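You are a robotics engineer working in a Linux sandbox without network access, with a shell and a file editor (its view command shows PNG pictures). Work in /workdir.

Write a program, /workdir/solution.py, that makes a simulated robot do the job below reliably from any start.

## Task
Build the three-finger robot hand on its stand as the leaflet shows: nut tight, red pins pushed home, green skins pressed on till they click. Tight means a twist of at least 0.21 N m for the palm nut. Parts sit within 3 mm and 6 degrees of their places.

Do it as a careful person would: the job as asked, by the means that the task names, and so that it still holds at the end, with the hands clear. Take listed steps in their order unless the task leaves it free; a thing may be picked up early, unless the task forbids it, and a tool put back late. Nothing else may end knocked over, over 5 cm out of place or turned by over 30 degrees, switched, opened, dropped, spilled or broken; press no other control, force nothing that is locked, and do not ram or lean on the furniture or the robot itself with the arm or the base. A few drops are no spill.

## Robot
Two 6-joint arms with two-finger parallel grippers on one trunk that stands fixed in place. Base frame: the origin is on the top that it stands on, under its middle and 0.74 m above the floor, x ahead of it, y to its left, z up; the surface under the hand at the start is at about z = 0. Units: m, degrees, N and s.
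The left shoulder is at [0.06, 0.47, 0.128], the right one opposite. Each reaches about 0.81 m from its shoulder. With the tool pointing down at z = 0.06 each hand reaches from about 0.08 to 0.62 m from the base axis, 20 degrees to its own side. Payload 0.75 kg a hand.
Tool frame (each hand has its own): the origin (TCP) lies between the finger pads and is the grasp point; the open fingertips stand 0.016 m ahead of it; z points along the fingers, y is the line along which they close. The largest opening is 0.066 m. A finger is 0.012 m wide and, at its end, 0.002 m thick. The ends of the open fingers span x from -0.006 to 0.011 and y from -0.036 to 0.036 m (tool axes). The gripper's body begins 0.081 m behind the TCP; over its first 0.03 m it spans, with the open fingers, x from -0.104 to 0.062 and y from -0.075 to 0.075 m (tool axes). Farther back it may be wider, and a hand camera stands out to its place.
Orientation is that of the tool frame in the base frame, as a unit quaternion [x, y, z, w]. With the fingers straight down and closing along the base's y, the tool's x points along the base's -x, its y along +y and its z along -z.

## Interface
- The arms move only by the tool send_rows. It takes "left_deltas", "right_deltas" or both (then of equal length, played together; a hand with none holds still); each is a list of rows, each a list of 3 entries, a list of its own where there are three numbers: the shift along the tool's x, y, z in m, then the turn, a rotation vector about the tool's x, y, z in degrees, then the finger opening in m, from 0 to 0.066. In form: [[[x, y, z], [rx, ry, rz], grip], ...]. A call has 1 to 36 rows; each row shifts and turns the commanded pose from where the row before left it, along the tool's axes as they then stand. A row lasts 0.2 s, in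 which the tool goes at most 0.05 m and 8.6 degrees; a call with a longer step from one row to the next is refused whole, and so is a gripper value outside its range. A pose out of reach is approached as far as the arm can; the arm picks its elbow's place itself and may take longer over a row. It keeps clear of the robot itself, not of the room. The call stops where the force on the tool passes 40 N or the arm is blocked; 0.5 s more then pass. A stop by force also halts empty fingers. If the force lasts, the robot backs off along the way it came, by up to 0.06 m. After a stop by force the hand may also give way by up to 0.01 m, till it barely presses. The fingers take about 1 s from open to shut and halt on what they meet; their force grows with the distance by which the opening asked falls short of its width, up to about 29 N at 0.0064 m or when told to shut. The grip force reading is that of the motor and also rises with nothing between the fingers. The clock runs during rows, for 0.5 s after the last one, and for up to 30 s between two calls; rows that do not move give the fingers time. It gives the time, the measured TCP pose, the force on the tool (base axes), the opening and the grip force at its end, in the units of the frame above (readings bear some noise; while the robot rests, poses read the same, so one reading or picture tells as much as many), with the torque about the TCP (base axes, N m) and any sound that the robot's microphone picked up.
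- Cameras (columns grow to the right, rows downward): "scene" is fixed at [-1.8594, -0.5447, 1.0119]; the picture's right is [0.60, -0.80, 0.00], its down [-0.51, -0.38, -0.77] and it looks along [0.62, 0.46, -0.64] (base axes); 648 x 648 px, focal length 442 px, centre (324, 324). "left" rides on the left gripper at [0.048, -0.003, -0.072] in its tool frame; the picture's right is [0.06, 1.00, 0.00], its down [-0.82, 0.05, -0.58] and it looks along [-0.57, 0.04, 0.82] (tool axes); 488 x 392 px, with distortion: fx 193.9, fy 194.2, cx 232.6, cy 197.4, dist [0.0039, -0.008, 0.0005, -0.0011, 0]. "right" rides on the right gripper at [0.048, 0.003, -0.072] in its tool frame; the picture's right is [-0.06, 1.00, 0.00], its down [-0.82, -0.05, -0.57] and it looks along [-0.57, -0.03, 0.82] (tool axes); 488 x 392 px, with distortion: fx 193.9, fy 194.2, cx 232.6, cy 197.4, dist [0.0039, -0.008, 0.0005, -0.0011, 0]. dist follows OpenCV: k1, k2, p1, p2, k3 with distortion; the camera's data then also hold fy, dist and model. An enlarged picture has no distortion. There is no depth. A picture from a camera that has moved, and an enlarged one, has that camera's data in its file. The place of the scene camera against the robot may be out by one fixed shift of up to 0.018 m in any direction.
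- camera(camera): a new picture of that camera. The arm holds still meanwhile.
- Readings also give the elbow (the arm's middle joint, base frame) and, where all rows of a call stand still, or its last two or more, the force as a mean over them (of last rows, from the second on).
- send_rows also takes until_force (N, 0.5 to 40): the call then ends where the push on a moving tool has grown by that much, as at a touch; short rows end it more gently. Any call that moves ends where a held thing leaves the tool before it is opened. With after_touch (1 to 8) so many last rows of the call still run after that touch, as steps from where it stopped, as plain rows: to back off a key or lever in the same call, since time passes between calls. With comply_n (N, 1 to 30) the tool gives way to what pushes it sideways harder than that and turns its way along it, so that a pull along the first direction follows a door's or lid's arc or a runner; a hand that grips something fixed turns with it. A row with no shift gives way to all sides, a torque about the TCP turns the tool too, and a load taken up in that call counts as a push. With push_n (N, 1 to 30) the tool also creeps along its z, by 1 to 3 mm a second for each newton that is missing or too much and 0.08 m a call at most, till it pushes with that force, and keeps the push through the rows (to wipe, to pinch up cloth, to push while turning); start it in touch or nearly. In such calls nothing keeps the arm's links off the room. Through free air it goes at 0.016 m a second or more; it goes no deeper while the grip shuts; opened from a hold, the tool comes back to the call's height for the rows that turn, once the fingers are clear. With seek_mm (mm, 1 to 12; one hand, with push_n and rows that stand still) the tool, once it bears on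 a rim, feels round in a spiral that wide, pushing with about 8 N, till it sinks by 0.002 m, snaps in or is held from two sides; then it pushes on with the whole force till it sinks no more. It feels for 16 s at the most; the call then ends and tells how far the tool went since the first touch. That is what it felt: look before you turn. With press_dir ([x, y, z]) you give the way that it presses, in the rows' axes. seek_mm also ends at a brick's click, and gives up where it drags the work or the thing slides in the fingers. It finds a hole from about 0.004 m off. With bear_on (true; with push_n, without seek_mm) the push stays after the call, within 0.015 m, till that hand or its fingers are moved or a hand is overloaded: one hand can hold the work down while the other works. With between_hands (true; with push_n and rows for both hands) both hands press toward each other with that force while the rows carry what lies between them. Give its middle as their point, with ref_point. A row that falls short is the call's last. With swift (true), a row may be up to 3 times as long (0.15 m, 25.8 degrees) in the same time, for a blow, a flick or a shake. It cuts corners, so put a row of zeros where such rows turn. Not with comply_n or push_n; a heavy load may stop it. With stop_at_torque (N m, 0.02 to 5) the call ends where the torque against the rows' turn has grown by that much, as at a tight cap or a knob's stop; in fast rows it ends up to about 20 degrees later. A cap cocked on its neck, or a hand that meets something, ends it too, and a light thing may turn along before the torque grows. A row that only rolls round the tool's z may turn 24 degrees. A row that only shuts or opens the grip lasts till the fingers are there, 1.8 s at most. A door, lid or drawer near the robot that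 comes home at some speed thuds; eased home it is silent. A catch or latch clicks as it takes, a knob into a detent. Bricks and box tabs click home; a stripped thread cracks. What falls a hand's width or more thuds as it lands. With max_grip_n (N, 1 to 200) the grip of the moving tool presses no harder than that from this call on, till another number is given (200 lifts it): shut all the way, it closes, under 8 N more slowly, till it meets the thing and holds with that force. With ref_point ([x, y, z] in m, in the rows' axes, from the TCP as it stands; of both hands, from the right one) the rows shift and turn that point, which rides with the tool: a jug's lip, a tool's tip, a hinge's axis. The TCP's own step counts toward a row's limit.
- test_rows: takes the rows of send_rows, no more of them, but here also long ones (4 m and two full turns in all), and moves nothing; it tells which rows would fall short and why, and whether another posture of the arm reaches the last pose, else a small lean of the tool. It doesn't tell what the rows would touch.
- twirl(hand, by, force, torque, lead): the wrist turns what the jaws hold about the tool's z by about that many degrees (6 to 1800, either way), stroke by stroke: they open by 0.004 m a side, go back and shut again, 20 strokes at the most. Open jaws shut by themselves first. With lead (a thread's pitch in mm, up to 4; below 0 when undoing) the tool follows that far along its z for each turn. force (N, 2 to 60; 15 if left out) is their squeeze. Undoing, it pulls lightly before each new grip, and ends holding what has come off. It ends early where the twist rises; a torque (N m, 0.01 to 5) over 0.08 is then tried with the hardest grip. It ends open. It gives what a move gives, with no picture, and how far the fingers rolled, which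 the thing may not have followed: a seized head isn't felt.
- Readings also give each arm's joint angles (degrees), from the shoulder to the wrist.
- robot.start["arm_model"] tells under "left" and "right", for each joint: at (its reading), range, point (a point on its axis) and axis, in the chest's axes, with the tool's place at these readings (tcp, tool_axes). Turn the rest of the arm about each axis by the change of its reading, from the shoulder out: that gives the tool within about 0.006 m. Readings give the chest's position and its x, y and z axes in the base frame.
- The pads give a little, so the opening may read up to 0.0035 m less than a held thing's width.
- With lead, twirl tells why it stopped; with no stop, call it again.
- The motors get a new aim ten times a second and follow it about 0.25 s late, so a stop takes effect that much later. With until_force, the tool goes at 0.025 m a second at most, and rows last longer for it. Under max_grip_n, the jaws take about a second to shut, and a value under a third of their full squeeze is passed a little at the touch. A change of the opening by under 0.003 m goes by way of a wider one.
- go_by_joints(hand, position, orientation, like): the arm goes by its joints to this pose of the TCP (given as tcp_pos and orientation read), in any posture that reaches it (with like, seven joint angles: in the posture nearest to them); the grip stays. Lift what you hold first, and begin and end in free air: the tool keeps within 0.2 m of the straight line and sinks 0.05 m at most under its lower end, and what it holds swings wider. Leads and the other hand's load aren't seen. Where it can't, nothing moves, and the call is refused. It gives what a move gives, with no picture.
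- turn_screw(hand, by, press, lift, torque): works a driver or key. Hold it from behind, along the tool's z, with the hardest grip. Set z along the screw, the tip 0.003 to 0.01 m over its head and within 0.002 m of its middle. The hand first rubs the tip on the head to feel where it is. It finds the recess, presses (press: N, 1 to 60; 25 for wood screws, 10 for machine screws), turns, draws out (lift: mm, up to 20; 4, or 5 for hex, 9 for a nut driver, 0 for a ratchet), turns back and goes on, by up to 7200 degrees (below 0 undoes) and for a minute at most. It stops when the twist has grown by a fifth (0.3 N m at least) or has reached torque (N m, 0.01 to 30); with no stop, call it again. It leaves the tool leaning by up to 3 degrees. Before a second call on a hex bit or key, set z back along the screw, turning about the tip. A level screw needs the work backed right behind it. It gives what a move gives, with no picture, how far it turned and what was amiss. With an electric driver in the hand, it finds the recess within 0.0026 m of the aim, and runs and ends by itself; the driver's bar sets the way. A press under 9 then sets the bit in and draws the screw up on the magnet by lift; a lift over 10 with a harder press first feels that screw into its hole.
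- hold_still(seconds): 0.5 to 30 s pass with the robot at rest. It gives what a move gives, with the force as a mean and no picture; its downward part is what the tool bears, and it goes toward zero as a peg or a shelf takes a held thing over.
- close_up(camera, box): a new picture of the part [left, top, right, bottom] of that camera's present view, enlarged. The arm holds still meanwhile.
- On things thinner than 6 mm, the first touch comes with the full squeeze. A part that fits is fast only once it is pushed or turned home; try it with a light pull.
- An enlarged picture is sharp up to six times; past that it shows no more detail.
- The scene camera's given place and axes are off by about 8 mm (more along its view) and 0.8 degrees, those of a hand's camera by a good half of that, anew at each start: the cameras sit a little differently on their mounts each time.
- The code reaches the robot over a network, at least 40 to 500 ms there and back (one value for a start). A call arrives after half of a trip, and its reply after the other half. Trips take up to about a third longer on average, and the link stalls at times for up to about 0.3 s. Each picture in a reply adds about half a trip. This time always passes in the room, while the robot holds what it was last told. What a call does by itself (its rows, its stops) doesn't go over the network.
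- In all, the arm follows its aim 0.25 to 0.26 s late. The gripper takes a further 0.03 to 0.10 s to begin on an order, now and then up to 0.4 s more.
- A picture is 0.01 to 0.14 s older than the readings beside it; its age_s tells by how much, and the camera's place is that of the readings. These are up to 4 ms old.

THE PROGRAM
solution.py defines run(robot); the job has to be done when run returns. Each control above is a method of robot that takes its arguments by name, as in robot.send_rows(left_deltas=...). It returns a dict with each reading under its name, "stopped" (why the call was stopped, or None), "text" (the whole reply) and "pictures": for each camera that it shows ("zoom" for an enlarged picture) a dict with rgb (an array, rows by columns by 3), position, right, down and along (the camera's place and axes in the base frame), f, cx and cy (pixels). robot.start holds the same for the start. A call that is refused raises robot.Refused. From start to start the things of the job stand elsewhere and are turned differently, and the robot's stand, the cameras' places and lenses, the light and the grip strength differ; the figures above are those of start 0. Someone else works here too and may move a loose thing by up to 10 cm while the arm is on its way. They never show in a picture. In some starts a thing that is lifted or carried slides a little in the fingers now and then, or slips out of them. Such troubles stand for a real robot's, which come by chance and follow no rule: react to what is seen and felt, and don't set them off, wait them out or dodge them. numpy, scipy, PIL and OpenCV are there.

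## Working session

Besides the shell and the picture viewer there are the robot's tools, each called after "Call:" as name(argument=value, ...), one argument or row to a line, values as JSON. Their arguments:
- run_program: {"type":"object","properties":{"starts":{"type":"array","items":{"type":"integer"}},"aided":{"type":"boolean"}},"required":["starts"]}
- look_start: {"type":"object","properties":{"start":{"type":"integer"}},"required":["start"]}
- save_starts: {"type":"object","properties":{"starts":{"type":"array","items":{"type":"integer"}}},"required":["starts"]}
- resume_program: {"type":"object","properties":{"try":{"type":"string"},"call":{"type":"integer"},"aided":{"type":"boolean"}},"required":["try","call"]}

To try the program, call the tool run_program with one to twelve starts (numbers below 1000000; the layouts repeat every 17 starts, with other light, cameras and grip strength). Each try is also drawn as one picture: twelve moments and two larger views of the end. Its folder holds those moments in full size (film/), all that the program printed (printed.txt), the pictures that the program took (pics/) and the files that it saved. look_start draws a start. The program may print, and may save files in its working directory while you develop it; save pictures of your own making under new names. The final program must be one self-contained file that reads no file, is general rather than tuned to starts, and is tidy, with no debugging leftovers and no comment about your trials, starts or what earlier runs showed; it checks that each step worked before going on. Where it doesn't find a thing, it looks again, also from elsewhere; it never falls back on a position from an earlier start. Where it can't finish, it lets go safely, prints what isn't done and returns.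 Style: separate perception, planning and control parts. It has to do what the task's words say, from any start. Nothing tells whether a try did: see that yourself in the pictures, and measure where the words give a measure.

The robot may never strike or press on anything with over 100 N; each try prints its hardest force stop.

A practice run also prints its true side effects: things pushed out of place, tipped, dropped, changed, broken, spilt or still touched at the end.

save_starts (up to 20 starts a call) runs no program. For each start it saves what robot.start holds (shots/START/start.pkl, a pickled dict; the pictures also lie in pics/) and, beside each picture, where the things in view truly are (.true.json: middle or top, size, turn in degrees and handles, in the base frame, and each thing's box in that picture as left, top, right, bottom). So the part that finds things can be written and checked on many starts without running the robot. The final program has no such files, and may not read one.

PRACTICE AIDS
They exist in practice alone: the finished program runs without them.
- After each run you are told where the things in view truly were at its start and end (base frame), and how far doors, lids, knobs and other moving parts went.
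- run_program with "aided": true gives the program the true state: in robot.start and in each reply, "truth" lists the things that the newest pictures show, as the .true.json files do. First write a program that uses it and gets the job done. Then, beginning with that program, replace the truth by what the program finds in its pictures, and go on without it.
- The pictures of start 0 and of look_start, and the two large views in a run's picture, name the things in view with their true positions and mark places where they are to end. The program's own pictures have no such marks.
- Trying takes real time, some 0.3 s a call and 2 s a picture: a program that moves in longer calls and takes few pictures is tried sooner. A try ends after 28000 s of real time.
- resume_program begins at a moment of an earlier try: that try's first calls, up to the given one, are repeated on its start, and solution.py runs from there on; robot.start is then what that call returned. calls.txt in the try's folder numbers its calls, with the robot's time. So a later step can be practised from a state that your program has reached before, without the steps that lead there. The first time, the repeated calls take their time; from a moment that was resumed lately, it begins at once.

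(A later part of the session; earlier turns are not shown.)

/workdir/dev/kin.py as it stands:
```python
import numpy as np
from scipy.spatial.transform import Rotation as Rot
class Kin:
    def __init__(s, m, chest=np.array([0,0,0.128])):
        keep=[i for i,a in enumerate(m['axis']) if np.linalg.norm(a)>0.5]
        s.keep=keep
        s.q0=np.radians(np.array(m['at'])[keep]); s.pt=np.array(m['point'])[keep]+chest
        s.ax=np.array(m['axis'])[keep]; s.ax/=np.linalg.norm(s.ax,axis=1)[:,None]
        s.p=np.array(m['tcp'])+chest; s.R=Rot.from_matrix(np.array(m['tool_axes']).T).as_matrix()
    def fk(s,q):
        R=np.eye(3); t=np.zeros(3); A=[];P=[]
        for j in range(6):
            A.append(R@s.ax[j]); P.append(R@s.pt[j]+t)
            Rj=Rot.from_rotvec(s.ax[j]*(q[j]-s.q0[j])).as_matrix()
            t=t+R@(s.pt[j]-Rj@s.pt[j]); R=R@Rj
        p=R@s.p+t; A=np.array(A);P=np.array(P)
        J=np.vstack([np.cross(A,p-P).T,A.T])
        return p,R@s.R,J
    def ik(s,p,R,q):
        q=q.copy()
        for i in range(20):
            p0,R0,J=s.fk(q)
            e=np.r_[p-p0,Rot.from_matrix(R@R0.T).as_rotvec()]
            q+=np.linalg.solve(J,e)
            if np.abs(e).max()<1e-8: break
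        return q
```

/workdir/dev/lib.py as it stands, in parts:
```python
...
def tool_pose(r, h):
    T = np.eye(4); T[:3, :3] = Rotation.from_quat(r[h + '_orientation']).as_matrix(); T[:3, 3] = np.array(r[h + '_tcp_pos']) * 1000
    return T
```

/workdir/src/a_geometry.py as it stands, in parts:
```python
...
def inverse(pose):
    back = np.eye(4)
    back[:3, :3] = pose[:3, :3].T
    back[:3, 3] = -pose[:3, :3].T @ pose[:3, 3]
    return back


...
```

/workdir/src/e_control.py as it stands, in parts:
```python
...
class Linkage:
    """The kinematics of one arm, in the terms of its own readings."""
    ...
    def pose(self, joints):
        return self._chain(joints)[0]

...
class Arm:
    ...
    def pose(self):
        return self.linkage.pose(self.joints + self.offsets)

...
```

```bash
cd /workdir && cat /tmp/a.py | head -60; echo ------; cat /tmp/b.py | head -60; python3 -c "
import pickle; t=pickle.load(open('/tmp/track.pkl','rb')); print(type(t), len(t)); 
x=t[list(t)[0]] if isinstance(t,dict) else t[0]
print(type(x), len(x)); print(x[0] if isinstance(x,list) else x)"
```

```text
import sys; sys.path.insert(0,'/workdir/dev')
from lib import *
from kin import Kin
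from scipy.optimize import least_squares
out=pickle.load(open('/tmp/track.pkl','rb'))
for st,(res,am) in out.items():
    K=Kin(am['right'])
    res=[r for r in res if r[0] in('first','far')]
    def model(x,r):
        q=np.radians(np.array(r[2]['right_joint angles'])[K.keep]); Tr=tool_pose(r[2],'right')
        p,R,J=K.fk(q); e=J@np.radians(x[:6])
        D=shift(*(Tr[:3,3]+e[:3]*1000))@frame(turn=np.degrees(e[3:]))@shift(*-Tr[:3,3])
        return frame(x[12:15]*[1,1,0],[0,0,x[14]])@D@r[3]@frame(x[6:9],x[9:12])
    def fun(x):
        return np.concatenate([offset_of(inverse(model(x,r))@r[4])/[.3,.3,.3,.1,.1,.1] for r in res]+[x[:6]/2,x[6:9]/4,x[9:12]/.5,x[12:]/[2,2,.5]])
    s=least_squares(fun,np.zeros(15))
    print(st,s.x); print(np.array([offset_of(inverse(model(s.x,r))@r[4]) for r in res]).std(0))
    for r in res[:6]:
        q=np.radians(np.array(r[2]['right_joint angles'])[K.keep]); print(K.fk(q)[0]*1000-tool_pose(r[2],'right')[:3,3],end='')
    print()
------
import sys; sys.path.insert(0,'/workdir/dev')
from ba import *
def fing(p,g):
    s=Shape(); n=(0.5,0,-1)
    for sg in (1,-1):
        y=g/2+p['y0']; L=40
        a=np.array([p['x0'],sg*y,p['z0']]); b=np.array([p['x1'],sg*y,p['z1']]); c=np.array([p['x2'],sg*(y+p['t']),16])
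        s.line(a+[p['s0']*1,0,-1],a+[p['s0']*L,sg*p['a']*L,-L],n,n,1.0)
        s.line(a,b,n,n,0.6)
        s.line(c+[p['s2'],sg*p['sy'],-1],c+[p['s2']*25,sg*p['sy']*25,-25],n,n,1.0)
    return s
p=dict(x0=-2,x1=8,x2=8,y0=0,z0=16,z1=16,t=1.5,s0=-0.25,a=0.06,s2=0.25,sy=0.3)
data=pickle.load(open('/tmp/fing.pkl','rb'))
views=[]
for e in data:
    f=acquire(fing(p,e[0][0]),e[0][2],[e[0][1]],30,leeway=(3,3,3,.5,.5,.5))
    views.append(dict(pose=f.pose,g=e[0][2],sets=[((lambda p,g=g:fing(p,g)),[pic]) for g,pic,_ in e[:3]],leeway=[3,3,3,.5,.5,.5]))
p=bundle(None,p,['x1','x2','y0','t','s0','a','s2','sy'],views,reaches=(10,8,6,5,4,3,2,2,2,2))
O=np.array([offset_of(inverse(v['g'])@v['pose']) for v in views]);print(O,O.mean(0),O.std(0))
print(np.array([offset_of(inverse(v['pose'])) for v in views]))
sheet([overlay(e[k%4][1],[(fing(p,e[k%4][0]),v['pose'])],0.9,gain=1.4) for k,(e,v) in enumerate(zip(data,views))],4,out='/tmp/m2.png')
<class 'dict'> 2
<class 'tuple'> 2
([('first', (array([ 0.16433333, -0.267     ,  0.13      ]), array([[-0.34202014, -0.93969262,  0.        ],
       [-0.93969262,  0.34202014,  0.        ],
       [ 0.        ,  0.        , -1.        ]])), {'stopped': None, 'clock': 3.7, 'left_tcp_pos': [0.3969, 0.4708, 0.3069], 'left_orientation': [0.001, 1.0, 0.002, -0.004], 'left_force': [-1.7, 0.8, -0.3], 'left_torque': [-0.06, 0.0, -0.07], 'left_finger_gap': 0.066, 'left_grasp_force': 0.1, 'left_joint angles': [0.0, -2.0, 0.0, 77.2, -0.2, 105.4, -0.2], 'left_elbow': [0.1091, 0.4699, 0.4301], 'right_tcp_pos': [0.1659, -0.267, 0.1355], 'right_orientation': [-0.574, 0.819, -0.001, 0.007], 'right_force': [0.1, -0.3, 4.7], 'right_torque': [-0.17, 0.07, 0.01], 'right_finger_gap': 0.066, 'right_grasp_force': 0.1, 'right_joint angles': [62.8, -22.2, 0.0, 130.3, -0.5, 71.3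, -7.2], 'right_elbow': [0.033, -0.5221, 0.4282], "right joints allow a turn about the tool's z of": [180.0, -160.0], 'chest position': [-0.0, 0.0001, 0.128], 'chest axes': [[1.0, 0.0, 0.0], [0.0, 1.0, 0.0], [0.0, 0.0, 1.0]], 'truth': [{'name': 'palm stand', 'centre': [0.159, -0.057, 0.042], 'size': [0.13, 0.13, 0.083], 'yaw': -75.0, 'tilt': 0, 'foot_top_z': [0.0, 0.083]}, {'name': 'palm cover', 'centre': [0.153, 0.257, 0.019], 'size': [0.12, 0.12, 0.023], 'yaw': -94.0, 'tilt': 0, 'foot_top_z': [0.007, 0.03]}, {'name': 'knuckle', 'centre': [0.055, 0.292, 0.028], 'size': [0.03, 0.024, 0.041], 'yaw': -94.0, 'tilt': 0, 'foot_top_z': [0.007, 0.048]}, {'name': 'finger link', 'centre': [0.225, -0.205, 0.042], 'size': [0.022, 0.02, 0.067], 'yaw': -90.0, 'tilt': 0, 'foot_top_z': [0.008, 0.075]}, {'name': 'hinge pin', 'centre': [0.168, -0.205, 0.014], 'size': [0.013, 0.013, 0.038], 'yaw': -90.0, 'tilt': 90, 'foot_top_z': [0.007, 0.02]}, {'name': 'knuckle', 'centre': [0.05, 0.227, 0.028], 'size': [0.03, 0.024, 0.041], 'yaw': -94.0, 'tilt': 0, 'foot_top_z': [0.007, 0.048]}, {'name': 'finger link', 'centre': [0.224, -0.267, 0.042], 'size': [0.022, 0.02, 0.067], 'yaw': -90.0, 'tilt': 0, 'foot_top_z': [0.008, 0.075]}, {'name': 'hinge pin', 'centre': [0.167, -0.267, 0.014], 'size': [0.013, 0.013, 0.038], 'yaw': -90.0, 'tilt': 90, 'foot_top_z': [0.007, 0.02]}, {'name': 'knuckle', 'centre': [0.045, 0.161, 0.028], 'size': [0.03, 0.024, 0.041], 'yaw': -94.0, 'tilt': 0, 'foot_top_z': [0.007, 0.048]}, {'name': 'finger link', 'centre': [0.224, -0.329, 0.042], 'size': [0.022, 0.02, 0.067], 'yaw': -90.0, 'tilt': 0, 'foot_top_z': [0.008, 0.075]}, {'name': 'hinge pin', 'centre': [0.167, -0.329, 0.014], 'size': [0.013, 0.013, 0.038], 'yaw': -90.0, 'tilt': 90, 'foot_top_z': [0.007, 0.02]}, {'name':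 'palm nut', 'centre': [0.162, 0.15, 0.014], 'size': [0.03, 0.03, 0.014], 'yaw': -94.0, 'tilt': 0, 'foot_top_z': [0.007, 0.021]}, {'name': 'fingertip skin', 'centre': [0.069, -0.204, 0.02], 'size': [0.019, 0.019, 0.027], 'yaw': -90.0, 'tilt': 0, 'foot_top_z': [0.007, 0.034]}, {'name': 'fingertip skin', 'centre': [0.068, -0.266, 0.02], 'size': [0.019, 0.019, 0.027], 'yaw': -90.0, 'tilt': 0, 'foot_top_z': [0.007, 0.034]}, {'name': 'fingertip skin', 'centre': [0.068, -0.328, 0.02], 'size': [0.019, 0.019, 0.027], 'yaw': -90.0, 'tilt': 0, 'foot_top_z': [0.007, 0.034]}, {'name': 'finger kit board', 'centre': [0.144, -0.267, 0.015], 'size': [0.2, 0.22, 0.029], 'yaw': -90.0, 'tilt': 0, 'foot_top_z': [0.0, 0.029]}]}, array([[-9.18590375e-01,  3.16282563e-01,  2.36974817e-01,
         1.44900000e+02],
       [ 3.95130005e-01,  7.47123950e-01,  5.34488618e-01,
        -3.11500000e+02],
       [-8.00013107e-03,  5.84611961e-01, -8.11273600e-01,
         2.04900000e+02],
       [ 0.00000000e+00,  0.00000000e+00,  0.00000000e+00,
         1.00000000e+00]]), array([[-9.36222281e-01,  2.69352783e-01,  2.25692088e-01,
         1.49802061e+02],
       [ 3.50315524e-01,  7.65990153e-01,  5.39015881e-01,
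        -3.10214032e+02],
       [-2.76924891e-02,  5.83702120e-01, -8.11495509e-01,
         2.09419474e+02],
       [ 0.00000000e+00,  0.00000000e+00,  0.00000000e+00,
         1.00000000e+00]]), np.float32(0.8532823)), ('ax0', (array([ 0.16583333, -0.267     ,  0.13      ]), array([[-0.34202014, -0.93969262,  0.        ],
       [-0.93969262,  0.34202014,  0.        ],
       [ 0.        ,  0.        , -1.        ]])), {'stopped': None, 'clock': 4.8, 'left_tcp_pos': [0.3969, 0.4708, 0.3069], 'left_orientation': [0.002, 1.0, 0.002, -0.004], 'left_force': [-0.9, -0.5, -1.7], 'left_torque': [-0.06, 0.0, -0.03], 'left_finger_gap': 0.066, 'left_grasp_force': 0.1, 'left_joint angles': [0.0, -2.0, 0.0, 77.2, -0.2, 105.4, -0.2], 'left_elbow': [0.1091, 0.4699, 0.4301], 'right_tcp_pos': [0.1661, -0.2666, 0.1336], 'right_orientation': [-0.574, 0.819, -0.001, 0.006], 'right_force': [-1.2, -1.0, 3.6], 'right_torque': [-0.17, 0.08, -0.06], 'right_finger_gap': 0.066, 'right_grasp_force': 0.1, 'right_joint angles': [62.8, -21.9, 0.0, 130.5, -0.5, 71.0, -7.2], 'right_elbow': [0.0339, -0.5212, 0.4292], "right joints allow a turn about the tool's z of": [180.0, -160.0], 'chest position': [-0.0, 0.0001, 0.128], 'chest axes': [[1.0, 0.0, 0.0], [0.0, 1.0, 0.0], [0.0, 0.0, 1.0]], 'truth': [{'name': 'palm stand', 'centre': [0.159, -0.057, 0.042], 'size': [0.13, 0.13, 0.083], 'yaw': -75.0, 'tilt': 0, 'foot_top_z': [0.0, 0.083]}, {'name': 'palm cover', 'centre': [0.153, 0.257, 0.019], 'size': [0.12, 0.12, 0.023], 'yaw': -94.0, 'tilt': 0, 'foot_top_z': [0.007, 0.03]}, {'name': 'knuckle', 'centre': [0.055, 0.292, 0.028], 'size': [0.03, 0.024, 0.041], 'yaw': -94.0, 'tilt': 0, 'foot_top_z': [0.007, 0.048]}, {'name': 'finger link', 'centre': [0.225, -0.205, 0.042], 'size': [0.022, 0.02, 0.067], 'yaw':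 -90.0, 'tilt': 0, 'foot_top_z': [0.008, 0.075]}, {'name': 'hinge pin', 'centre': [0.168, -0.205, 0.014], 'size': [0.013, 0.013, 0.038], 'yaw': -90.0, 'tilt': 90, 'foot_top_z': [0.007, 0.02]}, {'name': 'sensor core', 'centre': [0.113, -0.205, 0.026], 'size': [0.019, 0.019, 0.036], 'yaw': -90.0, 'tilt': 0, 'foot_top_z': [0.008, 0.044]}, {'name': 'knuckle', 'centre': [0.05, 0.227, 0.028], 'size': [0.03, 0.024, 0.041], 'yaw': -94.0, 'tilt': 0, 'foot_top_z': [0.007, 0.048]}, {'name': 'finger link', 'centre': [0.224, -0.267, 0.042], 'size': [0.022, 0.02, 0.067], 'yaw': -90.0, 'tilt': 0, 'foot_top_z': [0.008, 0.075]}, {'name': 'hinge pin', 'centre': [0.167, -0.267, 0.014], 'size': [0.013, 0.013, 0.038], 'yaw': -90.0, 'tilt': 90, 'foot_top_z': [0.007, 0.02]}, {'name': 'sensor core', 'centre': [0.112, -0.267, 0.026], 'size': [0.019, 0.019, 0.036], 'yaw': -90.0, 'tilt': 0, 'foot_top_z': [0.008, 0.044]}, {'name': 'knuckle', 'centre': [0.045, 0.161, 0.028], 'size': [0.03, 0.024, 0.041], 'yaw': -94.0, 'tilt': 0, 'foot_top_z': [0.007, 0.048]}, {'name': 'finger link', 'centre': [0.224, -0.329, 0.042], 'size': [0.022, 0.02, 0.067], 'yaw': -90.0, 'tilt': 0, 'foot_top_z': [0.008, 0.075]}, {'name': 'hinge pin', 'centre': [0.167, -0.329, 0.014], 'size': [0.013, 0.013, 0.038], 'yaw': -90.0, 'tilt': 90, 'foot_top_z': [0.007, 0.02]}, {'name': 'sensor core', 'centre': [0.112, -0.329, 0.026], 'size': [0.019, 0.019, 0.036], 'yaw': -90.0, 'tilt': 0, 'foot_top_z': [0.008, 0.044]}, {'name': 'palm nut', 'centre': [0.162, 0.15, 0.014], 'size': [0.03, 0.03, 0.014], 'yaw': -94.0, 'tilt': 0, 'foot_top_z': [0.007, 0.021]}, {'name': 'fingertip skin', 'centre': [0.069, -0.204, 0.02], 'size': [0.019, 0.019, 0.027], 'yaw': -90.0, 'tilt': 0, 'foot_top_z': [0.007, 0.034]}]}, array([[-9.18378767e-01,  3.17333996e-01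,  2.36388611e-01,
         1.45300000e+02],
       [ 3.95621344e-01,  7.48439522e-01,  5.32280033e-01,
        -3.11000000e+02],
       [-8.01202963e-03,  5.82355061e-01, -8.12895067e-01,
         2.03700000e+02],
       [ 0.00000000e+00,  0.00000000e+00,  0.00000000e+00,
         1.00000000e+00]]), array([[-9.36268646e-01,  2.70001289e-01,  2.24722776e-01,
         1.50081507e+02],
       [ 3.50211015e-01,  7.67407186e-01,  5.37064666e-01,
        -3.09618626e+02],
       [-2.74457211e-02,  5.81537199e-01, -8.13056713e-01,
         2.07931802e+02],
       [ 0.00000000e+00,  0.00000000e+00,  0.00000000e+00,
         1.00000000e+00]]), np.float32(0.85666215)), ('ax0', (array([ 0.16733333, -0.267     ,  0.13      ]), array([[-0.34202014, -0.93969262,  0.        ],
       [-0.93969262,  0.34202014,  0.        ],
       [ 0.        ,  0.        , -1.        ]])), {'stopped': None, 'clock': 6.1, 'left_tcp_pos': [0.3969, 0.4707, 0.307], 'left_orientation': [0.002, 1.0, 0.002, -0.004], 'left_force': [-0.2, 1.0, -0.1], 'left_torque': [-0.05, 0.0, -0.04], 'left_finger_gap': 0.066, 'left_grasp_force': 0.0, 'left_joint angles': [0.0, -2.0, 0.0, 77.1, -0.2, 105.4, -0.2], 'left_elbow': [0.1091, 0.4699, 0.4301], 'right_tcp_pos': [0.1672, -0.2672, 0.1327], 'right_orientation': [-0.574, 0.819, -0.002, 0.005], 'right_force': [-2.4, -1.9, 2.8], 'right_torque': [-0.13, 0.01, -0.02], 'right_finger_gap': 0.066, 'right_grasp_force': 0.2, 'right_joint angles': [62.5, -21.8, 0.0, 130.5, -0.5, 70.9, -7.4], 'right_elbow': [0.034, -0.5199, 0.4291], "right joints allow a turn about the tool's z of": [180.0, -160.0], 'chest position': [-0.0, 0.0001, 0.128], 'chest axes': [[1.0, 0.0, 0.0], [0.0, 1.0, 0.0], [0.0, 0.0, 1.0]], 'truth': [{'name': 'palm stand', 'centre': [0.159, -0.057, 0.042], 'size': [0.13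, 0.13, 0.083], 'yaw': -75.0, 'tilt': 0, 'foot_top_z': [0.0, 0.083]}, {'name': 'palm cover', 'centre': [0.153, 0.257, 0.019], 'size': [0.12, 0.12, 0.023], 'yaw': -94.0, 'tilt': 0, 'foot_top_z': [0.007, 0.03]}, {'name': 'knuckle', 'centre': [0.055, 0.292, 0.028], 'size': [0.03, 0.024, 0.041], 'yaw': -94.0, 'tilt': 0, 'foot_top_z': [0.007, 0.048]}, {'name': 'finger link', 'centre': [0.225, -0.205, 0.042], 'size': [0.022, 0.02, 0.067], 'yaw': -90.0, 'tilt': 0, 'foot_top_z': [0.008, 0.075]}, {'name': 'hinge pin', 'centre': [0.168, -0.205, 0.014], 'size': [0.013, 0.013, 0.038], 'yaw': -90.0, 'tilt': 90, 'foot_top_z': [0.007, 0.02]}, {'name': 'sensor core', 'centre': [0.113, -0.205, 0.026], 'size': [0.019, 0.019, 0.036], 'yaw': -90.0, 'tilt': 0, 'foot_top_z': [0.008, 0.044]}, {'name': 'knuckle', 'centre': [0.05, 0.227, 0.028], 'size': [0.03, 0.024, 0.041], 'yaw': -94.0, 'tilt': 0, 'foot_top_z': [0.007, 0.048]}, {'name': 'finger link', 'centre': [0.224, -0.267, 0.042], 'size': [0.022, 0.02, 0.067], 'yaw': -90.0, 'tilt': 0, 'foot_top_z': [0.008, 0.075]}, {'name': 'hinge pin', 'centre': [0.167, -0.267, 0.014], 'size': [0.013, 0.013, 0.038], 'yaw': -90.0, 'tilt': 90, 'foot_top_z': [0.007, 0.02]}, {'name': 'sensor core', 'centre': [0.112, -0.267, 0.026], 'size': [0.019, 0.019, 0.036], 'yaw': -90.0, 'tilt': 0, 'foot_top_z': [0.008, 0.044]}, {'name': 'knuckle', 'centre': [0.045, 0.161, 0.028], 'size': [0.03, 0.024, 0.041], 'yaw': -94.0, 'tilt': 0, 'foot_top_z': [0.007, 0.048]}, {'name': 'finger link', 'centre': [0.224, -0.329, 0.042], 'size': [0.022, 0.02, 0.067], 'yaw': -90.0, 'tilt': 0, 'foot_top_z': [0.008, 0.075]}, {'name': 'hinge pin', 'centre': [0.167, -0.329, 0.014], 'size': [0.013, 0.013, 0.038], 'yaw': -90.0, 'tilt': 90, 'foot_top_z': [0.007, 0.02]}, {'name': 'sensor core',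 'centre': [0.112, -0.329, 0.026], 'size': [0.019, 0.019, 0.036], 'yaw': -90.0, 'tilt': 0, 'foot_top_z': [0.008, 0.044]}, {'name': 'palm nut', 'centre': [0.162, 0.15, 0.014], 'size': [0.03, 0.03, 0.014], 'yaw': -94.0, 'tilt': 0, 'foot_top_z': [0.007, 0.021]}, {'name': 'fingertip skin', 'centre': [0.069, -0.204, 0.02], 'size': [0.019, 0.019, 0.027], 'yaw': -90.0, 'tilt': 0, 'foot_top_z': [0.007, 0.034]}]}, array([[-9.17914989e-01,  3.18588280e-01,  2.36502813e-01,
         1.46500000e+02],
       [ 3.96696753e-01,  7.48876933e-01,  5.30862530e-01,
        -3.11500000e+02],
       [-7.98492115e-03,  5.81106571e-01, -8.13788298e-01,
         2.03200000e+02],
       [ 0.00000000e+00,  0.00000000e+00,  0.00000000e+00,
         1.00000000e+00]]), array([[-9.35761258e-01,  2.71528226e-01,  2.24996203e-01,
         1.51227553e+02],
       [ 3.51572642e-01,  7.67837252e-01,  5.35558243e-01,
        -3.10243920e+02],
       [-2.73412861e-02,  5.80257165e-01, -8.13974248e-01,
         2.07579892e+02],
       [ 0.00000000e+00,  0.00000000e+00,  0.00000000e+00,
         1.00000000e+00]]), np.float32(0.858121)), ('ax0', (array([ 0.16883333, -0.267     ,  0.13      ]), array([[-0.34202014, -0.93969262,  0.        ],
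       [-0.93969262,  0.34202014,  0.        ],
       [ 0.        ,  0.        , -1.        ]])), {'stopped': None, 'clock': 7.2, 'left_tcp_pos': [0.3969, 0.4707, 0.307], 'left_orientation': [0.002, 1.0, 0.002, -0.004], 'left_force': [-0.3, 1.0, -0.3], 'left_torque': [-0.03, -0.02, 0.01], 'left_finger_gap': 0.066, 'left_grasp_force': 0.1, 'left_joint angles': [0.0, -2.0, 0.0, 77.1, -0.2, 105.4, -0.2], 'left_elbow': [0.1091, 0.4699, 0.4301], 'right_tcp_pos': [0.1685, -0.2677, 0.1315], 'right_orientation': [-0.574, 0.819, -0.003, 0.003], 'right_force': [-1.5, -2.7, 1.2], 'right_torque': [-0.2, 0.09, -0.05], 'right_finger_gap': 0.066, 'right_grasp_force': 0.1, 'right_joint angles': [62.2, -21.5, 0.0, 130.5, -0.5, 70.9, -7.7], 'right_elbow': [0.0341, -0.5179, 0.4288], "right joints allow a turn about the tool's z of": [180.0, -160.0], 'chest position': [-0.0, 0.0001, 0.128], 'chest axes': [[1.0, 0.0, 0.0], [0.0, 1.0, 0.0], [0.0, 0.0, 1.0]], 'truth': [{'name': 'palm stand', 'centre': [0.159, -0.057, 0.042], 'size': [0.13, 0.13, 0.083], 'yaw': -75.0, 'tilt': 0, 'foot_top_z': [0.0, 0.083]}, {'name': 'palm cover', 'centre': [0.153, 0.257, 0.019], 'size': [0.12, 0.12, 0.023], 'yaw': -94.0, 'tilt': 0, 'foot_top_z': [0.007, 0.03]}, {'name': 'knuckle', 'centre': [0.055, 0.292, 0.028], 'size': [0.03, 0.024, 0.041], 'yaw': -94.0, 'tilt': 0, 'foot_top_z': [0.007, 0.048]}, {'name': 'finger link', 'centre': [0.225, -0.205, 0.042], 'size': [0.022, 0.02, 0.067], 'yaw': -90.0, 'tilt': 0, 'foot_top_z': [0.008, 0.075]}, {'name': 'hinge pin', 'centre': [0.168, -0.205, 0.014], 'size': [0.013, 0.013, 0.038], 'yaw': -90.0, 'tilt': 90, 'foot_top_z': [0.007, 0.02]}, {'name': 'sensor core', 'centre': [0.113, -0.205, 0.026], 'size': [0.019, 0.019, 0.036], 'yaw': -90.0, 'tilt': 0, 'foot_top_z': [0.008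, 0.044]}, {'name': 'knuckle', 'centre': [0.05, 0.227, 0.028], 'size': [0.03, 0.024, 0.041], 'yaw': -94.0, 'tilt': 0, 'foot_top_z': [0.007, 0.048]}, {'name': 'finger link', 'centre': [0.224, -0.267, 0.042], 'size': [0.022, 0.02, 0.067], 'yaw': -90.0, 'tilt': 0, 'foot_top_z': [0.008, 0.075]}, {'name': 'hinge pin', 'centre': [0.167, -0.267, 0.014], 'size': [0.013, 0.013, 0.038], 'yaw': -90.0, 'tilt': 90, 'foot_top_z': [0.007, 0.02]}, {'name': 'sensor core', 'centre': [0.112, -0.267, 0.026], 'size': [0.019, 0.019, 0.036], 'yaw': -90.0, 'tilt': 0, 'foot_top_z': [0.008, 0.044]}, {'name': 'knuckle', 'centre': [0.045, 0.161, 0.028], 'size': [0.03, 0.024, 0.041], 'yaw': -94.0, 'tilt': 0, 'foot_top_z': [0.007, 0.048]}, {'name': 'finger link', 'centre': [0.224, -0.329, 0.042], 'size': [0.022, 0.02, 0.067], 'yaw': -90.0, 'tilt': 0, 'foot_top_z': [0.008, 0.075]}, {'name': 'hinge pin', 'centre': [0.167, -0.329, 0.014], 'size': [0.013, 0.013, 0.038], 'yaw': -90.0, 'tilt': 90, 'foot_top_z': [0.007, 0.02]}, {'name': 'sensor core', 'centre': [0.112, -0.329, 0.026], 'size': [0.019, 0.019, 0.036], 'yaw': -90.0, 'tilt': 0, 'foot_top_z': [0.008, 0.044]}, {'name': 'palm nut', 'centre': [0.162, 0.15, 0.014], 'size': [0.03, 0.03, 0.014], 'yaw': -94.0, 'tilt': 0, 'foot_top_z': [0.007, 0.021]}, {'name': 'fingertip skin', 'centre': [0.069, -0.204, 0.02], 'size': [0.019, 0.019, 0.027], 'yaw': -90.0, 'tilt': 0, 'foot_top_z': [0.007, 0.034]}]}, array([[-9.17887590e-01,  3.19893802e-01,  2.34841070e-01,
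< truncated lines 96-943 >
...e': 'finger link', 'centre': [0.225, -0.205, 0.042], 'size': [0.022, 0.02, 0.067], 'yaw': -90.0, 'tilt': 0, 'foot_top_z': [0.008, 0.075]}, {'name': 'hinge pin', 'centre': [0.168, -0.205, 0.014], 'size': [0.013, 0.013, 0.038], 'yaw': -90.0, 'tilt': 90, 'foot_top_z': [0.007, 0.02]}, {'name': 'sensor core', 'centre': [0.113, -0.205, 0.026], 'size': [0.019, 0.019, 0.036], 'yaw': -90.0, 'tilt': 0, 'foot_top_z': [0.008, 0.044]}, {'name': 'knuckle', 'centre': [0.05, 0.227, 0.028], 'size': [0.03, 0.024, 0.041], 'yaw': -94.0, 'tilt': 0, 'foot_top_z': [0.007, 0.048]}, {'name': 'finger link', 'centre': [0.224, -0.267, 0.042], 'size': [0.022, 0.02, 0.067], 'yaw': -90.0, 'tilt': 0, 'foot_top_z': [0.008, 0.075]}, {'name': 'hinge pin', 'centre': [0.167, -0.267, 0.014], 'size': [0.013, 0.013, 0.038], 'yaw': -90.0, 'tilt': 90, 'foot_top_z': [0.007, 0.02]}, {'name': 'sensor core', 'centre': [0.112, -0.267, 0.026], 'size': [0.019, 0.019, 0.036], 'yaw': -90.0, 'tilt': 0, 'foot_top_z': [0.008, 0.044]}, {'name': 'knuckle', 'centre': [0.045, 0.161, 0.028], 'size': [0.03, 0.024, 0.041], 'yaw': -94.0, 'tilt': 0, 'foot_top_z': [0.007, 0.048]}, {'name': 'finger link', 'centre': [0.224, -0.329, 0.042], 'size': [0.022, 0.02, 0.067], 'yaw': -90.0, 'tilt': 0, 'foot_top_z': [0.008, 0.075]}, {'name': 'hinge pin', 'centre': [0.167, -0.329, 0.014], 'size': [0.013, 0.013, 0.038], 'yaw': -90.0, 'tilt': 90, 'foot_top_z': [0.007, 0.02]}, {'name': 'sensor core', 'centre': [0.112, -0.329, 0.026], 'size': [0.019, 0.019, 0.036], 'yaw': -90.0, 'tilt': 0, 'foot_top_z': [0.008, 0.044]}, {'name': 'palm nut', 'centre': [0.162, 0.15, 0.014], 'size': [0.03, 0.03, 0.014], 'yaw': -94.0, 'tilt': 0, 'foot_top_z': [0.007, 0.021]}, {'name': 'fingertip skin', 'centre': [0.069, -0.204, 0.02], 'size':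 [0.019, 0.019, 0.027], 'yaw': -90.0, 'tilt': 0, 'foot_top_z': [0.007, 0.034]}]}, array([[ 9.16352257e-01, -3.72164563e-01, -1.47621403e-01,
         1.31900000e+02],
       [-3.95245417e-01, -7.82060917e-01, -4.81831695e-01,
        -2.73500000e+02],
       [ 6.38717529e-02,  4.99874244e-01, -8.63739625e-01,
         2.16000000e+02],
       [ 0.00000000e+00,  0.00000000e+00,  0.00000000e+00,
         1.00000000e+00]]), array([[ 9.31226578e-01, -3.48595598e-01, -1.06292851e-01,
         1.34895199e+02],
       [-3.52929733e-01, -7.89880169e-01, -5.01527588e-01,
        -2.72342997e+02],
       [ 9.08716949e-02,  5.04549727e-01, -8.58587158e-01,
         2.20576794e+02],
       [ 0.00000000e+00,  0.00000000e+00,  0.00000000e+00,
         1.00000000e+00]]), np.float32(0.82390213)), ('far', (array([ 0.14173817, -0.31629082,  0.16582884]), array([[ 0.46914402, -0.87981401,  0.07636228],
       [-0.86838576, -0.47531811, -0.14134661],
       [ 0.1606551 ,  0.        , -0.98701061]])), {'stopped': None, 'clock': 93.7, 'left_tcp_pos': [0.3968, 0.4707, 0.3066], 'left_orientation': [0.002, 1.0, 0.003, -0.004], 'left_force': [-0.4, -0.3, 0.2], 'left_torque': [-0.01, 0.0, -0.01], 'left_finger_gap': 0.066, 'left_grasp_force': 0.0, 'left_joint angles': [0.1, -2.1, 0.0, 77.3, -0.3, 105.3, -0.2], 'left_elbow': [0.1091, 0.4699, 0.4301], 'right_tcp_pos': [0.201, -0.2891, 0.1446], 'right_orientation': [0.938, 0.307, 0.148, -0.061], 'right_force': [-4.9, -5.8, -4.0], 'right_torque': [-0.13, 0.08, 0.02], 'right_finger_gap': 0.066, 'right_grasp_force': 0.0, 'right_joint angles': [56.4, -34.8, 0.0, 139.1, -5.9, 58.2, -157.5], 'right_elbow': [-0.0081, -0.5721, 0.4079], "right joints allow a turn about the tool's z of": [330.0, -10.0], 'chest position': [-0.0, 0.0001, 0.128], 'chest axes': [[1.0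, 0.0, 0.0], [0.0, 1.0, 0.0], [0.0, 0.0, 1.0]], 'truth': [{'name': 'palm stand', 'centre': [0.159, -0.057, 0.042], 'size': [0.13, 0.13, 0.083], 'yaw': -75.0, 'tilt': 0, 'foot_top_z': [0.0, 0.083]}, {'name': 'palm cover', 'centre': [0.153, 0.257, 0.019], 'size': [0.12, 0.12, 0.023], 'yaw': -94.0, 'tilt': 0, 'foot_top_z': [0.007, 0.03]}, {'name': 'knuckle', 'centre': [0.055, 0.292, 0.028], 'size': [0.03, 0.024, 0.041], 'yaw': -94.0, 'tilt': 0, 'foot_top_z': [0.007, 0.048]}, {'name': 'finger link', 'centre': [0.225, -0.205, 0.042], 'size': [0.022, 0.02, 0.067], 'yaw': -90.0, 'tilt': 0, 'foot_top_z': [0.008, 0.075]}, {'name': 'hinge pin', 'centre': [0.168, -0.205, 0.014], 'size': [0.013, 0.013, 0.038], 'yaw': -90.0, 'tilt': 90, 'foot_top_z': [0.007, 0.02]}, {'name': 'sensor core', 'centre': [0.113, -0.205, 0.026], 'size': [0.019, 0.019, 0.036], 'yaw': -90.0, 'tilt': 0, 'foot_top_z': [0.008, 0.044]}, {'name': 'knuckle', 'centre': [0.05, 0.227, 0.028], 'size': [0.03, 0.024, 0.041], 'yaw': -94.0, 'tilt': 0, 'foot_top_z': [0.007, 0.048]}, {'name': 'finger link', 'centre': [0.224, -0.267, 0.042], 'size': [0.022, 0.02, 0.067], 'yaw': -90.0, 'tilt': 0, 'foot_top_z': [0.008, 0.075]}, {'name': 'hinge pin', 'centre': [0.167, -0.267, 0.014], 'size': [0.013, 0.013, 0.038], 'yaw': -90.0, 'tilt': 90, 'foot_top_z': [0.007, 0.02]}, {'name': 'sensor core', 'centre': [0.112, -0.267, 0.026], 'size': [0.019, 0.019, 0.036], 'yaw': -90.0, 'tilt': 0, 'foot_top_z': [0.008, 0.044]}, {'name': 'knuckle', 'centre': [0.045, 0.161, 0.028], 'size': [0.03, 0.024, 0.041], 'yaw': -94.0, 'tilt': 0, 'foot_top_z': [0.007, 0.048]}, {'name': 'finger link', 'centre': [0.224, -0.329, 0.042], 'size': [0.022, 0.02, 0.067], 'yaw': -90.0, 'tilt': 0, 'foot_top_z': [0.008, 0.075]}, {'name': 'hinge pin', 'centre': [0.167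, -0.329, 0.014], 'size': [0.013, 0.013, 0.038], 'yaw': -90.0, 'tilt': 90, 'foot_top_z': [0.007, 0.02]}, {'name': 'sensor core', 'centre': [0.112, -0.329, 0.026], 'size': [0.019, 0.019, 0.036], 'yaw': -90.0, 'tilt': 0, 'foot_top_z': [0.008, 0.044]}, {'name': 'palm nut', 'centre': [0.162, 0.15, 0.014], 'size': [0.03, 0.03, 0.014], 'yaw': -94.0, 'tilt': 0, 'foot_top_z': [0.007, 0.021]}, {'name': 'fingertip skin', 'centre': [0.069, -0.204, 0.02], 'size': [0.019, 0.019, 0.027], 'yaw': -90.0, 'tilt': 0, 'foot_top_z': [0.007, 0.034]}]}, array([[ 5.39011490e-01, -7.98882455e-01, -2.66933395e-01,
         2.21400000e+02],
       [-8.41119454e-01, -5.27274405e-01, -1.20414977e-01,
        -2.79800000e+02],
       [-4.45497342e-02,  2.89427928e-01, -9.56162536e-01,
         2.27200000e+02],
       [ 0.00000000e+00,  0.00000000e+00,  0.00000000e+00,
         1.00000000e+00]]), array([[ 5.76471104e-01, -7.80883090e-01, -2.40629730e-01,
         2.23006535e+02],
       [-8.17069635e-01, -5.54064255e-01, -1.59405187e-01,
        -2.77934476e+02],
       [-8.84751725e-03,  2.88503729e-01, -9.57437893e-01,
         2.31187501e+02],
       [ 0.00000000e+00,  0.00000000e+00,  0.00000000e+00,
         1.00000000e+00]]), np.float32(0.8486223)), ('far', (array([ 0.14252112, -0.29547818,  0.16557326]), array([[ 0.71175429, -0.68056662,  0.17388186],
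       [-0.6611237 , -0.7326862 , -0.16151279],
       [ 0.23732105,  0.        , -0.97143127]])), {'stopped': None, 'clock': 95.3, 'left_tcp_pos': [0.3968, 0.4707, 0.3066], 'left_orientation': [0.002, 1.0, 0.003, -0.004], 'left_force': [0.2, 0.2, 0.0], 'left_torque': [-0.01, -0.03, 0.01], 'left_finger_gap': 0.066, 'left_grasp_force': 0.1, 'left_joint angles': [0.1, -2.1, 0.0, 77.3, -0.3, 105.3, -0.2], 'left_elbow': [0.1091, 0.4699, 0.4301], 'right_tcp_pos': [0.1855, -0.2872, 0.1433], 'right_orientation': [0.873, 0.447, 0.179, -0.074], 'right_force': [4.5, 6.5, 3.1], 'right_torque': [-0.23, 0.04, -0.02], 'right_finger_gap': 0.066, 'right_grasp_force': 0.0, 'right_joint angles': [58.7, -39.7, 0.0, 143.0, -4.3, 54.6, -173.8], 'right_elbow': [-0.016, -0.5949, 0.3971], "right joints allow a turn about the tool's z of": [350.0, 0.0], 'chest position': [-0.0, 0.0001, 0.128], 'chest axes': [[1.0, 0.0, 0.0], [0.0, 1.0, 0.0], [0.0, 0.0, 1.0]], 'truth': [{'name': 'palm stand', 'centre': [0.159, -0.057, 0.042], 'size': [0.13, 0.13, 0.083], 'yaw': -75.0, 'tilt': 0, 'foot_top_z': [0.0, 0.083]}, {'name': 'palm cover', 'centre': [0.153, 0.257, 0.019], 'size': [0.12, 0.12, 0.023], 'yaw': -94.0, 'tilt': 0, 'foot_top_z': [0.007, 0.03]}, {'name': 'knuckle', 'centre': [0.055, 0.292, 0.028], 'size': [0.03, 0.024, 0.041], 'yaw': -94.0, 'tilt': 0, 'foot_top_z': [0.007, 0.048]}, {'name': 'finger link', 'centre': [0.225, -0.205, 0.042], 'size': [0.022, 0.02, 0.067], 'yaw': -90.0, 'tilt': 0, 'foot_top_z': [0.008, 0.075]}, {'name': 'hinge pin', 'centre': [0.168, -0.205, 0.014], 'size': [0.013, 0.013, 0.038], 'yaw': -90.0, 'tilt': 90, 'foot_top_z': [0.007, 0.02]}, {'name': 'knuckle', 'centre': [0.05, 0.227, 0.028], 'size': [0.03, 0.024, 0.041], 'yaw': -94.0, 'tilt': 0, 'foot_top_z': [0.007, 0.048]},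 {'name': 'finger link', 'centre': [0.224, -0.267, 0.042], 'size': [0.022, 0.02, 0.067], 'yaw': -90.0, 'tilt': 0, 'foot_top_z': [0.008, 0.075]}, {'name': 'hinge pin', 'centre': [0.167, -0.267, 0.014], 'size': [0.013, 0.013, 0.038], 'yaw': -90.0, 'tilt': 90, 'foot_top_z': [0.007, 0.02]}, {'name': 'sensor core', 'centre': [0.112, -0.267, 0.026], 'size': [0.019, 0.019, 0.036], 'yaw': -90.0, 'tilt': 0, 'foot_top_z': [0.008, 0.044]}, {'name': 'knuckle', 'centre': [0.045, 0.161, 0.028], 'size': [0.03, 0.024, 0.041], 'yaw': -94.0, 'tilt': 0, 'foot_top_z': [0.007, 0.048]}, {'name': 'finger link', 'centre': [0.224, -0.329, 0.042], 'size': [0.022, 0.02, 0.067], 'yaw': -90.0, 'tilt': 0, 'foot_top_z': [0.008, 0.075]}, {'name': 'hinge pin', 'centre': [0.167, -0.329, 0.014], 'size': [0.013, 0.013, 0.038], 'yaw': -90.0, 'tilt': 90, 'foot_top_z': [0.007, 0.02]}, {'name': 'sensor core', 'centre': [0.112, -0.329, 0.026], 'size': [0.019, 0.019, 0.036], 'yaw': -90.0, 'tilt': 0, 'foot_top_z': [0.008, 0.044]}, {'name': 'palm nut', 'centre': [0.162, 0.15, 0.014], 'size': [0.03, 0.03, 0.014], 'yaw': -94.0, 'tilt': 0, 'foot_top_z': [0.007, 0.021]}, {'name': 'fingertip skin', 'centre': [0.069, -0.204, 0.02], 'size': [0.019, 0.019, 0.027], 'yaw': -90.0, 'tilt': 0, 'foot_top_z': [0.007, 0.034]}, {'name': 'fingertip skin', 'centre': [0.068, -0.266, 0.02], 'size': [0.019, 0.019, 0.027], 'yaw': -90.0, 'tilt': 0, 'foot_top_z': [0.007, 0.034]}]}, array([[ 7.74961873e-01, -6.18066750e-01, -1.32013588e-01,
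         1.93800000e+02],
       [-6.31967861e-01, -7.55465455e-01, -1.72883106e-01,
        -2.74100000e+02],
       [ 7.12159416e-03,  2.17406161e-01, -9.76055246e-01,
         2.26600000e+02],
       [ 0.00000000e+00,  0.00000000e+00,  0.00000000e+00,
         1.00000000e+00]]), array([[ 8.00183948e-01, -5.91887382e-01, -9.68244621e-02,
         1.95137998e+02],
       [-5.97889515e-01, -7.74509668e-01, -2.06549998e-01,
        -2.72722042e+02],
       [ 4.72628555e-02,  2.23168323e-01, -9.73633464e-01,
         2.30394694e+02],
       [ 0.00000000e+00,  0.00000000e+00,  0.00000000e+00,
         1.00000000e+00]]), np.float32(0.80280733))], {'left': {'at': [-0.01, -1.99, 0.0, 77.13, -0.07, 105.45, -0.24], 'range': [[-175.0, 175.0], [-104.0, 70.0], [0.0, 0.0], [2.0, 178.0], [-175.0, 175.0], [-105.0, 126.0], [-175.0, 175.0]], 'point': [[0.06, 0.47, -0.048], [0.06, 0.47, 0.0], [0.06, 0.47, 0.0], [0.1091, 0.47, 0.3019], [0.3024, 0.4701, 0.3532], [0.3991, 0.4701, 0.3789], [0.398, 0.4702, 0.2741]], 'axis': [[0.0, 0.0, -1.0], [-0.0003, 1.0, 0.0], [0.0, 0.0, 0.0], [-0.0003, 1.0, 0.0], [-0.9666, -0.0003, -0.2564], [-0.0006, 1.0, 0.0012], [0.0102, -0.0012, 0.9999]], 'slides': [False, False, False, False, False, False, False], 'tcp': [0.3971, 0.4703, 0.1791], 'tool_axes': [[-1.0, 0.0028, 0.0094], [0.0029, 1.0, 0.0012], [-0.0094, 0.0012, -1.0]]}, 'right': {'at': [26.11, -18.04, 0.0, 92.72, -0.05, 105.71, 25.97], 'range': [[-175.0, 175.0], [-104.0, 70.0], [0.0, 0.0], [2.0, 178.0], [-175.0, 175.0], [-105.0, 126.0], [-175.0, 175.0]], 'point': [[0.06, -0.47, -0.048], [0.06, -0.47, 0.0], [0.06, -0.47, 0.0], [0.0274, -0.486, 0.3037], [0.2006, -0.4011, 0.3566], [0.2873, -0.3586, 0.383], [0.2866, -0.359, 0.2782]], 'axis': [[0.0, 0.0, 1.0], [-0.4401, 0.8979, 0.0], [0.0, 0.0, 0.0], [-0.4401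, 0.8979, 0.0], [0.8661, 0.4245, 0.2641], [-0.4399, 0.898, -0.0008], [-0.0059, -0.0037, -1.0]], 'slides': [False, False, False, False, False, False, False], 'tcp': [0.2862, -0.3594, 0.1832], 'tool_axes': [[-1.0, -0.0015, 0.0051], [-0.0015, 1.0, -0.0037], [-0.0051, -0.0037, -1.0]]}})
```

```bash
cd /workdir && cat > /tmp/t6.py <<'E'
import sys,time; sys.path.insert(0,'/workdir/dev')
from lib import *
out=pickle.load(open('/tmp/track.pkl','rb'))
for st,(res,am) in out.items():
    L=Linkage({'arm_model':am,'chest axes':np.eye(3),'chest position':[0,0,0.128]},'right')
    res=[r for r in res if r[0].startswith('ax') or r[0]=='yaw']
    M=inverse(tool_pose(res[0][2],'right'))@res[0][3]
    tip=inverse(M)
    for name,f in (('cam',lambda r:r[3]@tip),('tcp',lambda r:tool_pose(r[2],'right')),('fk',lambda r:L.pose(np.array(r[2]['right_joint angles'])[L.used]))):
        d=np.array([(r[4]@tip)[:3,3]-f(r)[:3,3] for r in res])
        print(st,name,np.diff(d,axis=0).std(0)/1.414)
E
python3 /tmp/t6.py
```

```text
1 cam [0.13 0.11 0.09]
1 tcp [0.1  0.09 0.13]
1 fk [0.14 0.19 0.18]
3 cam [0.09 0.16 0.11]
3 tcp [0.09 0.11 0.11]
3 fk [0.11 0.15 0.16]
```

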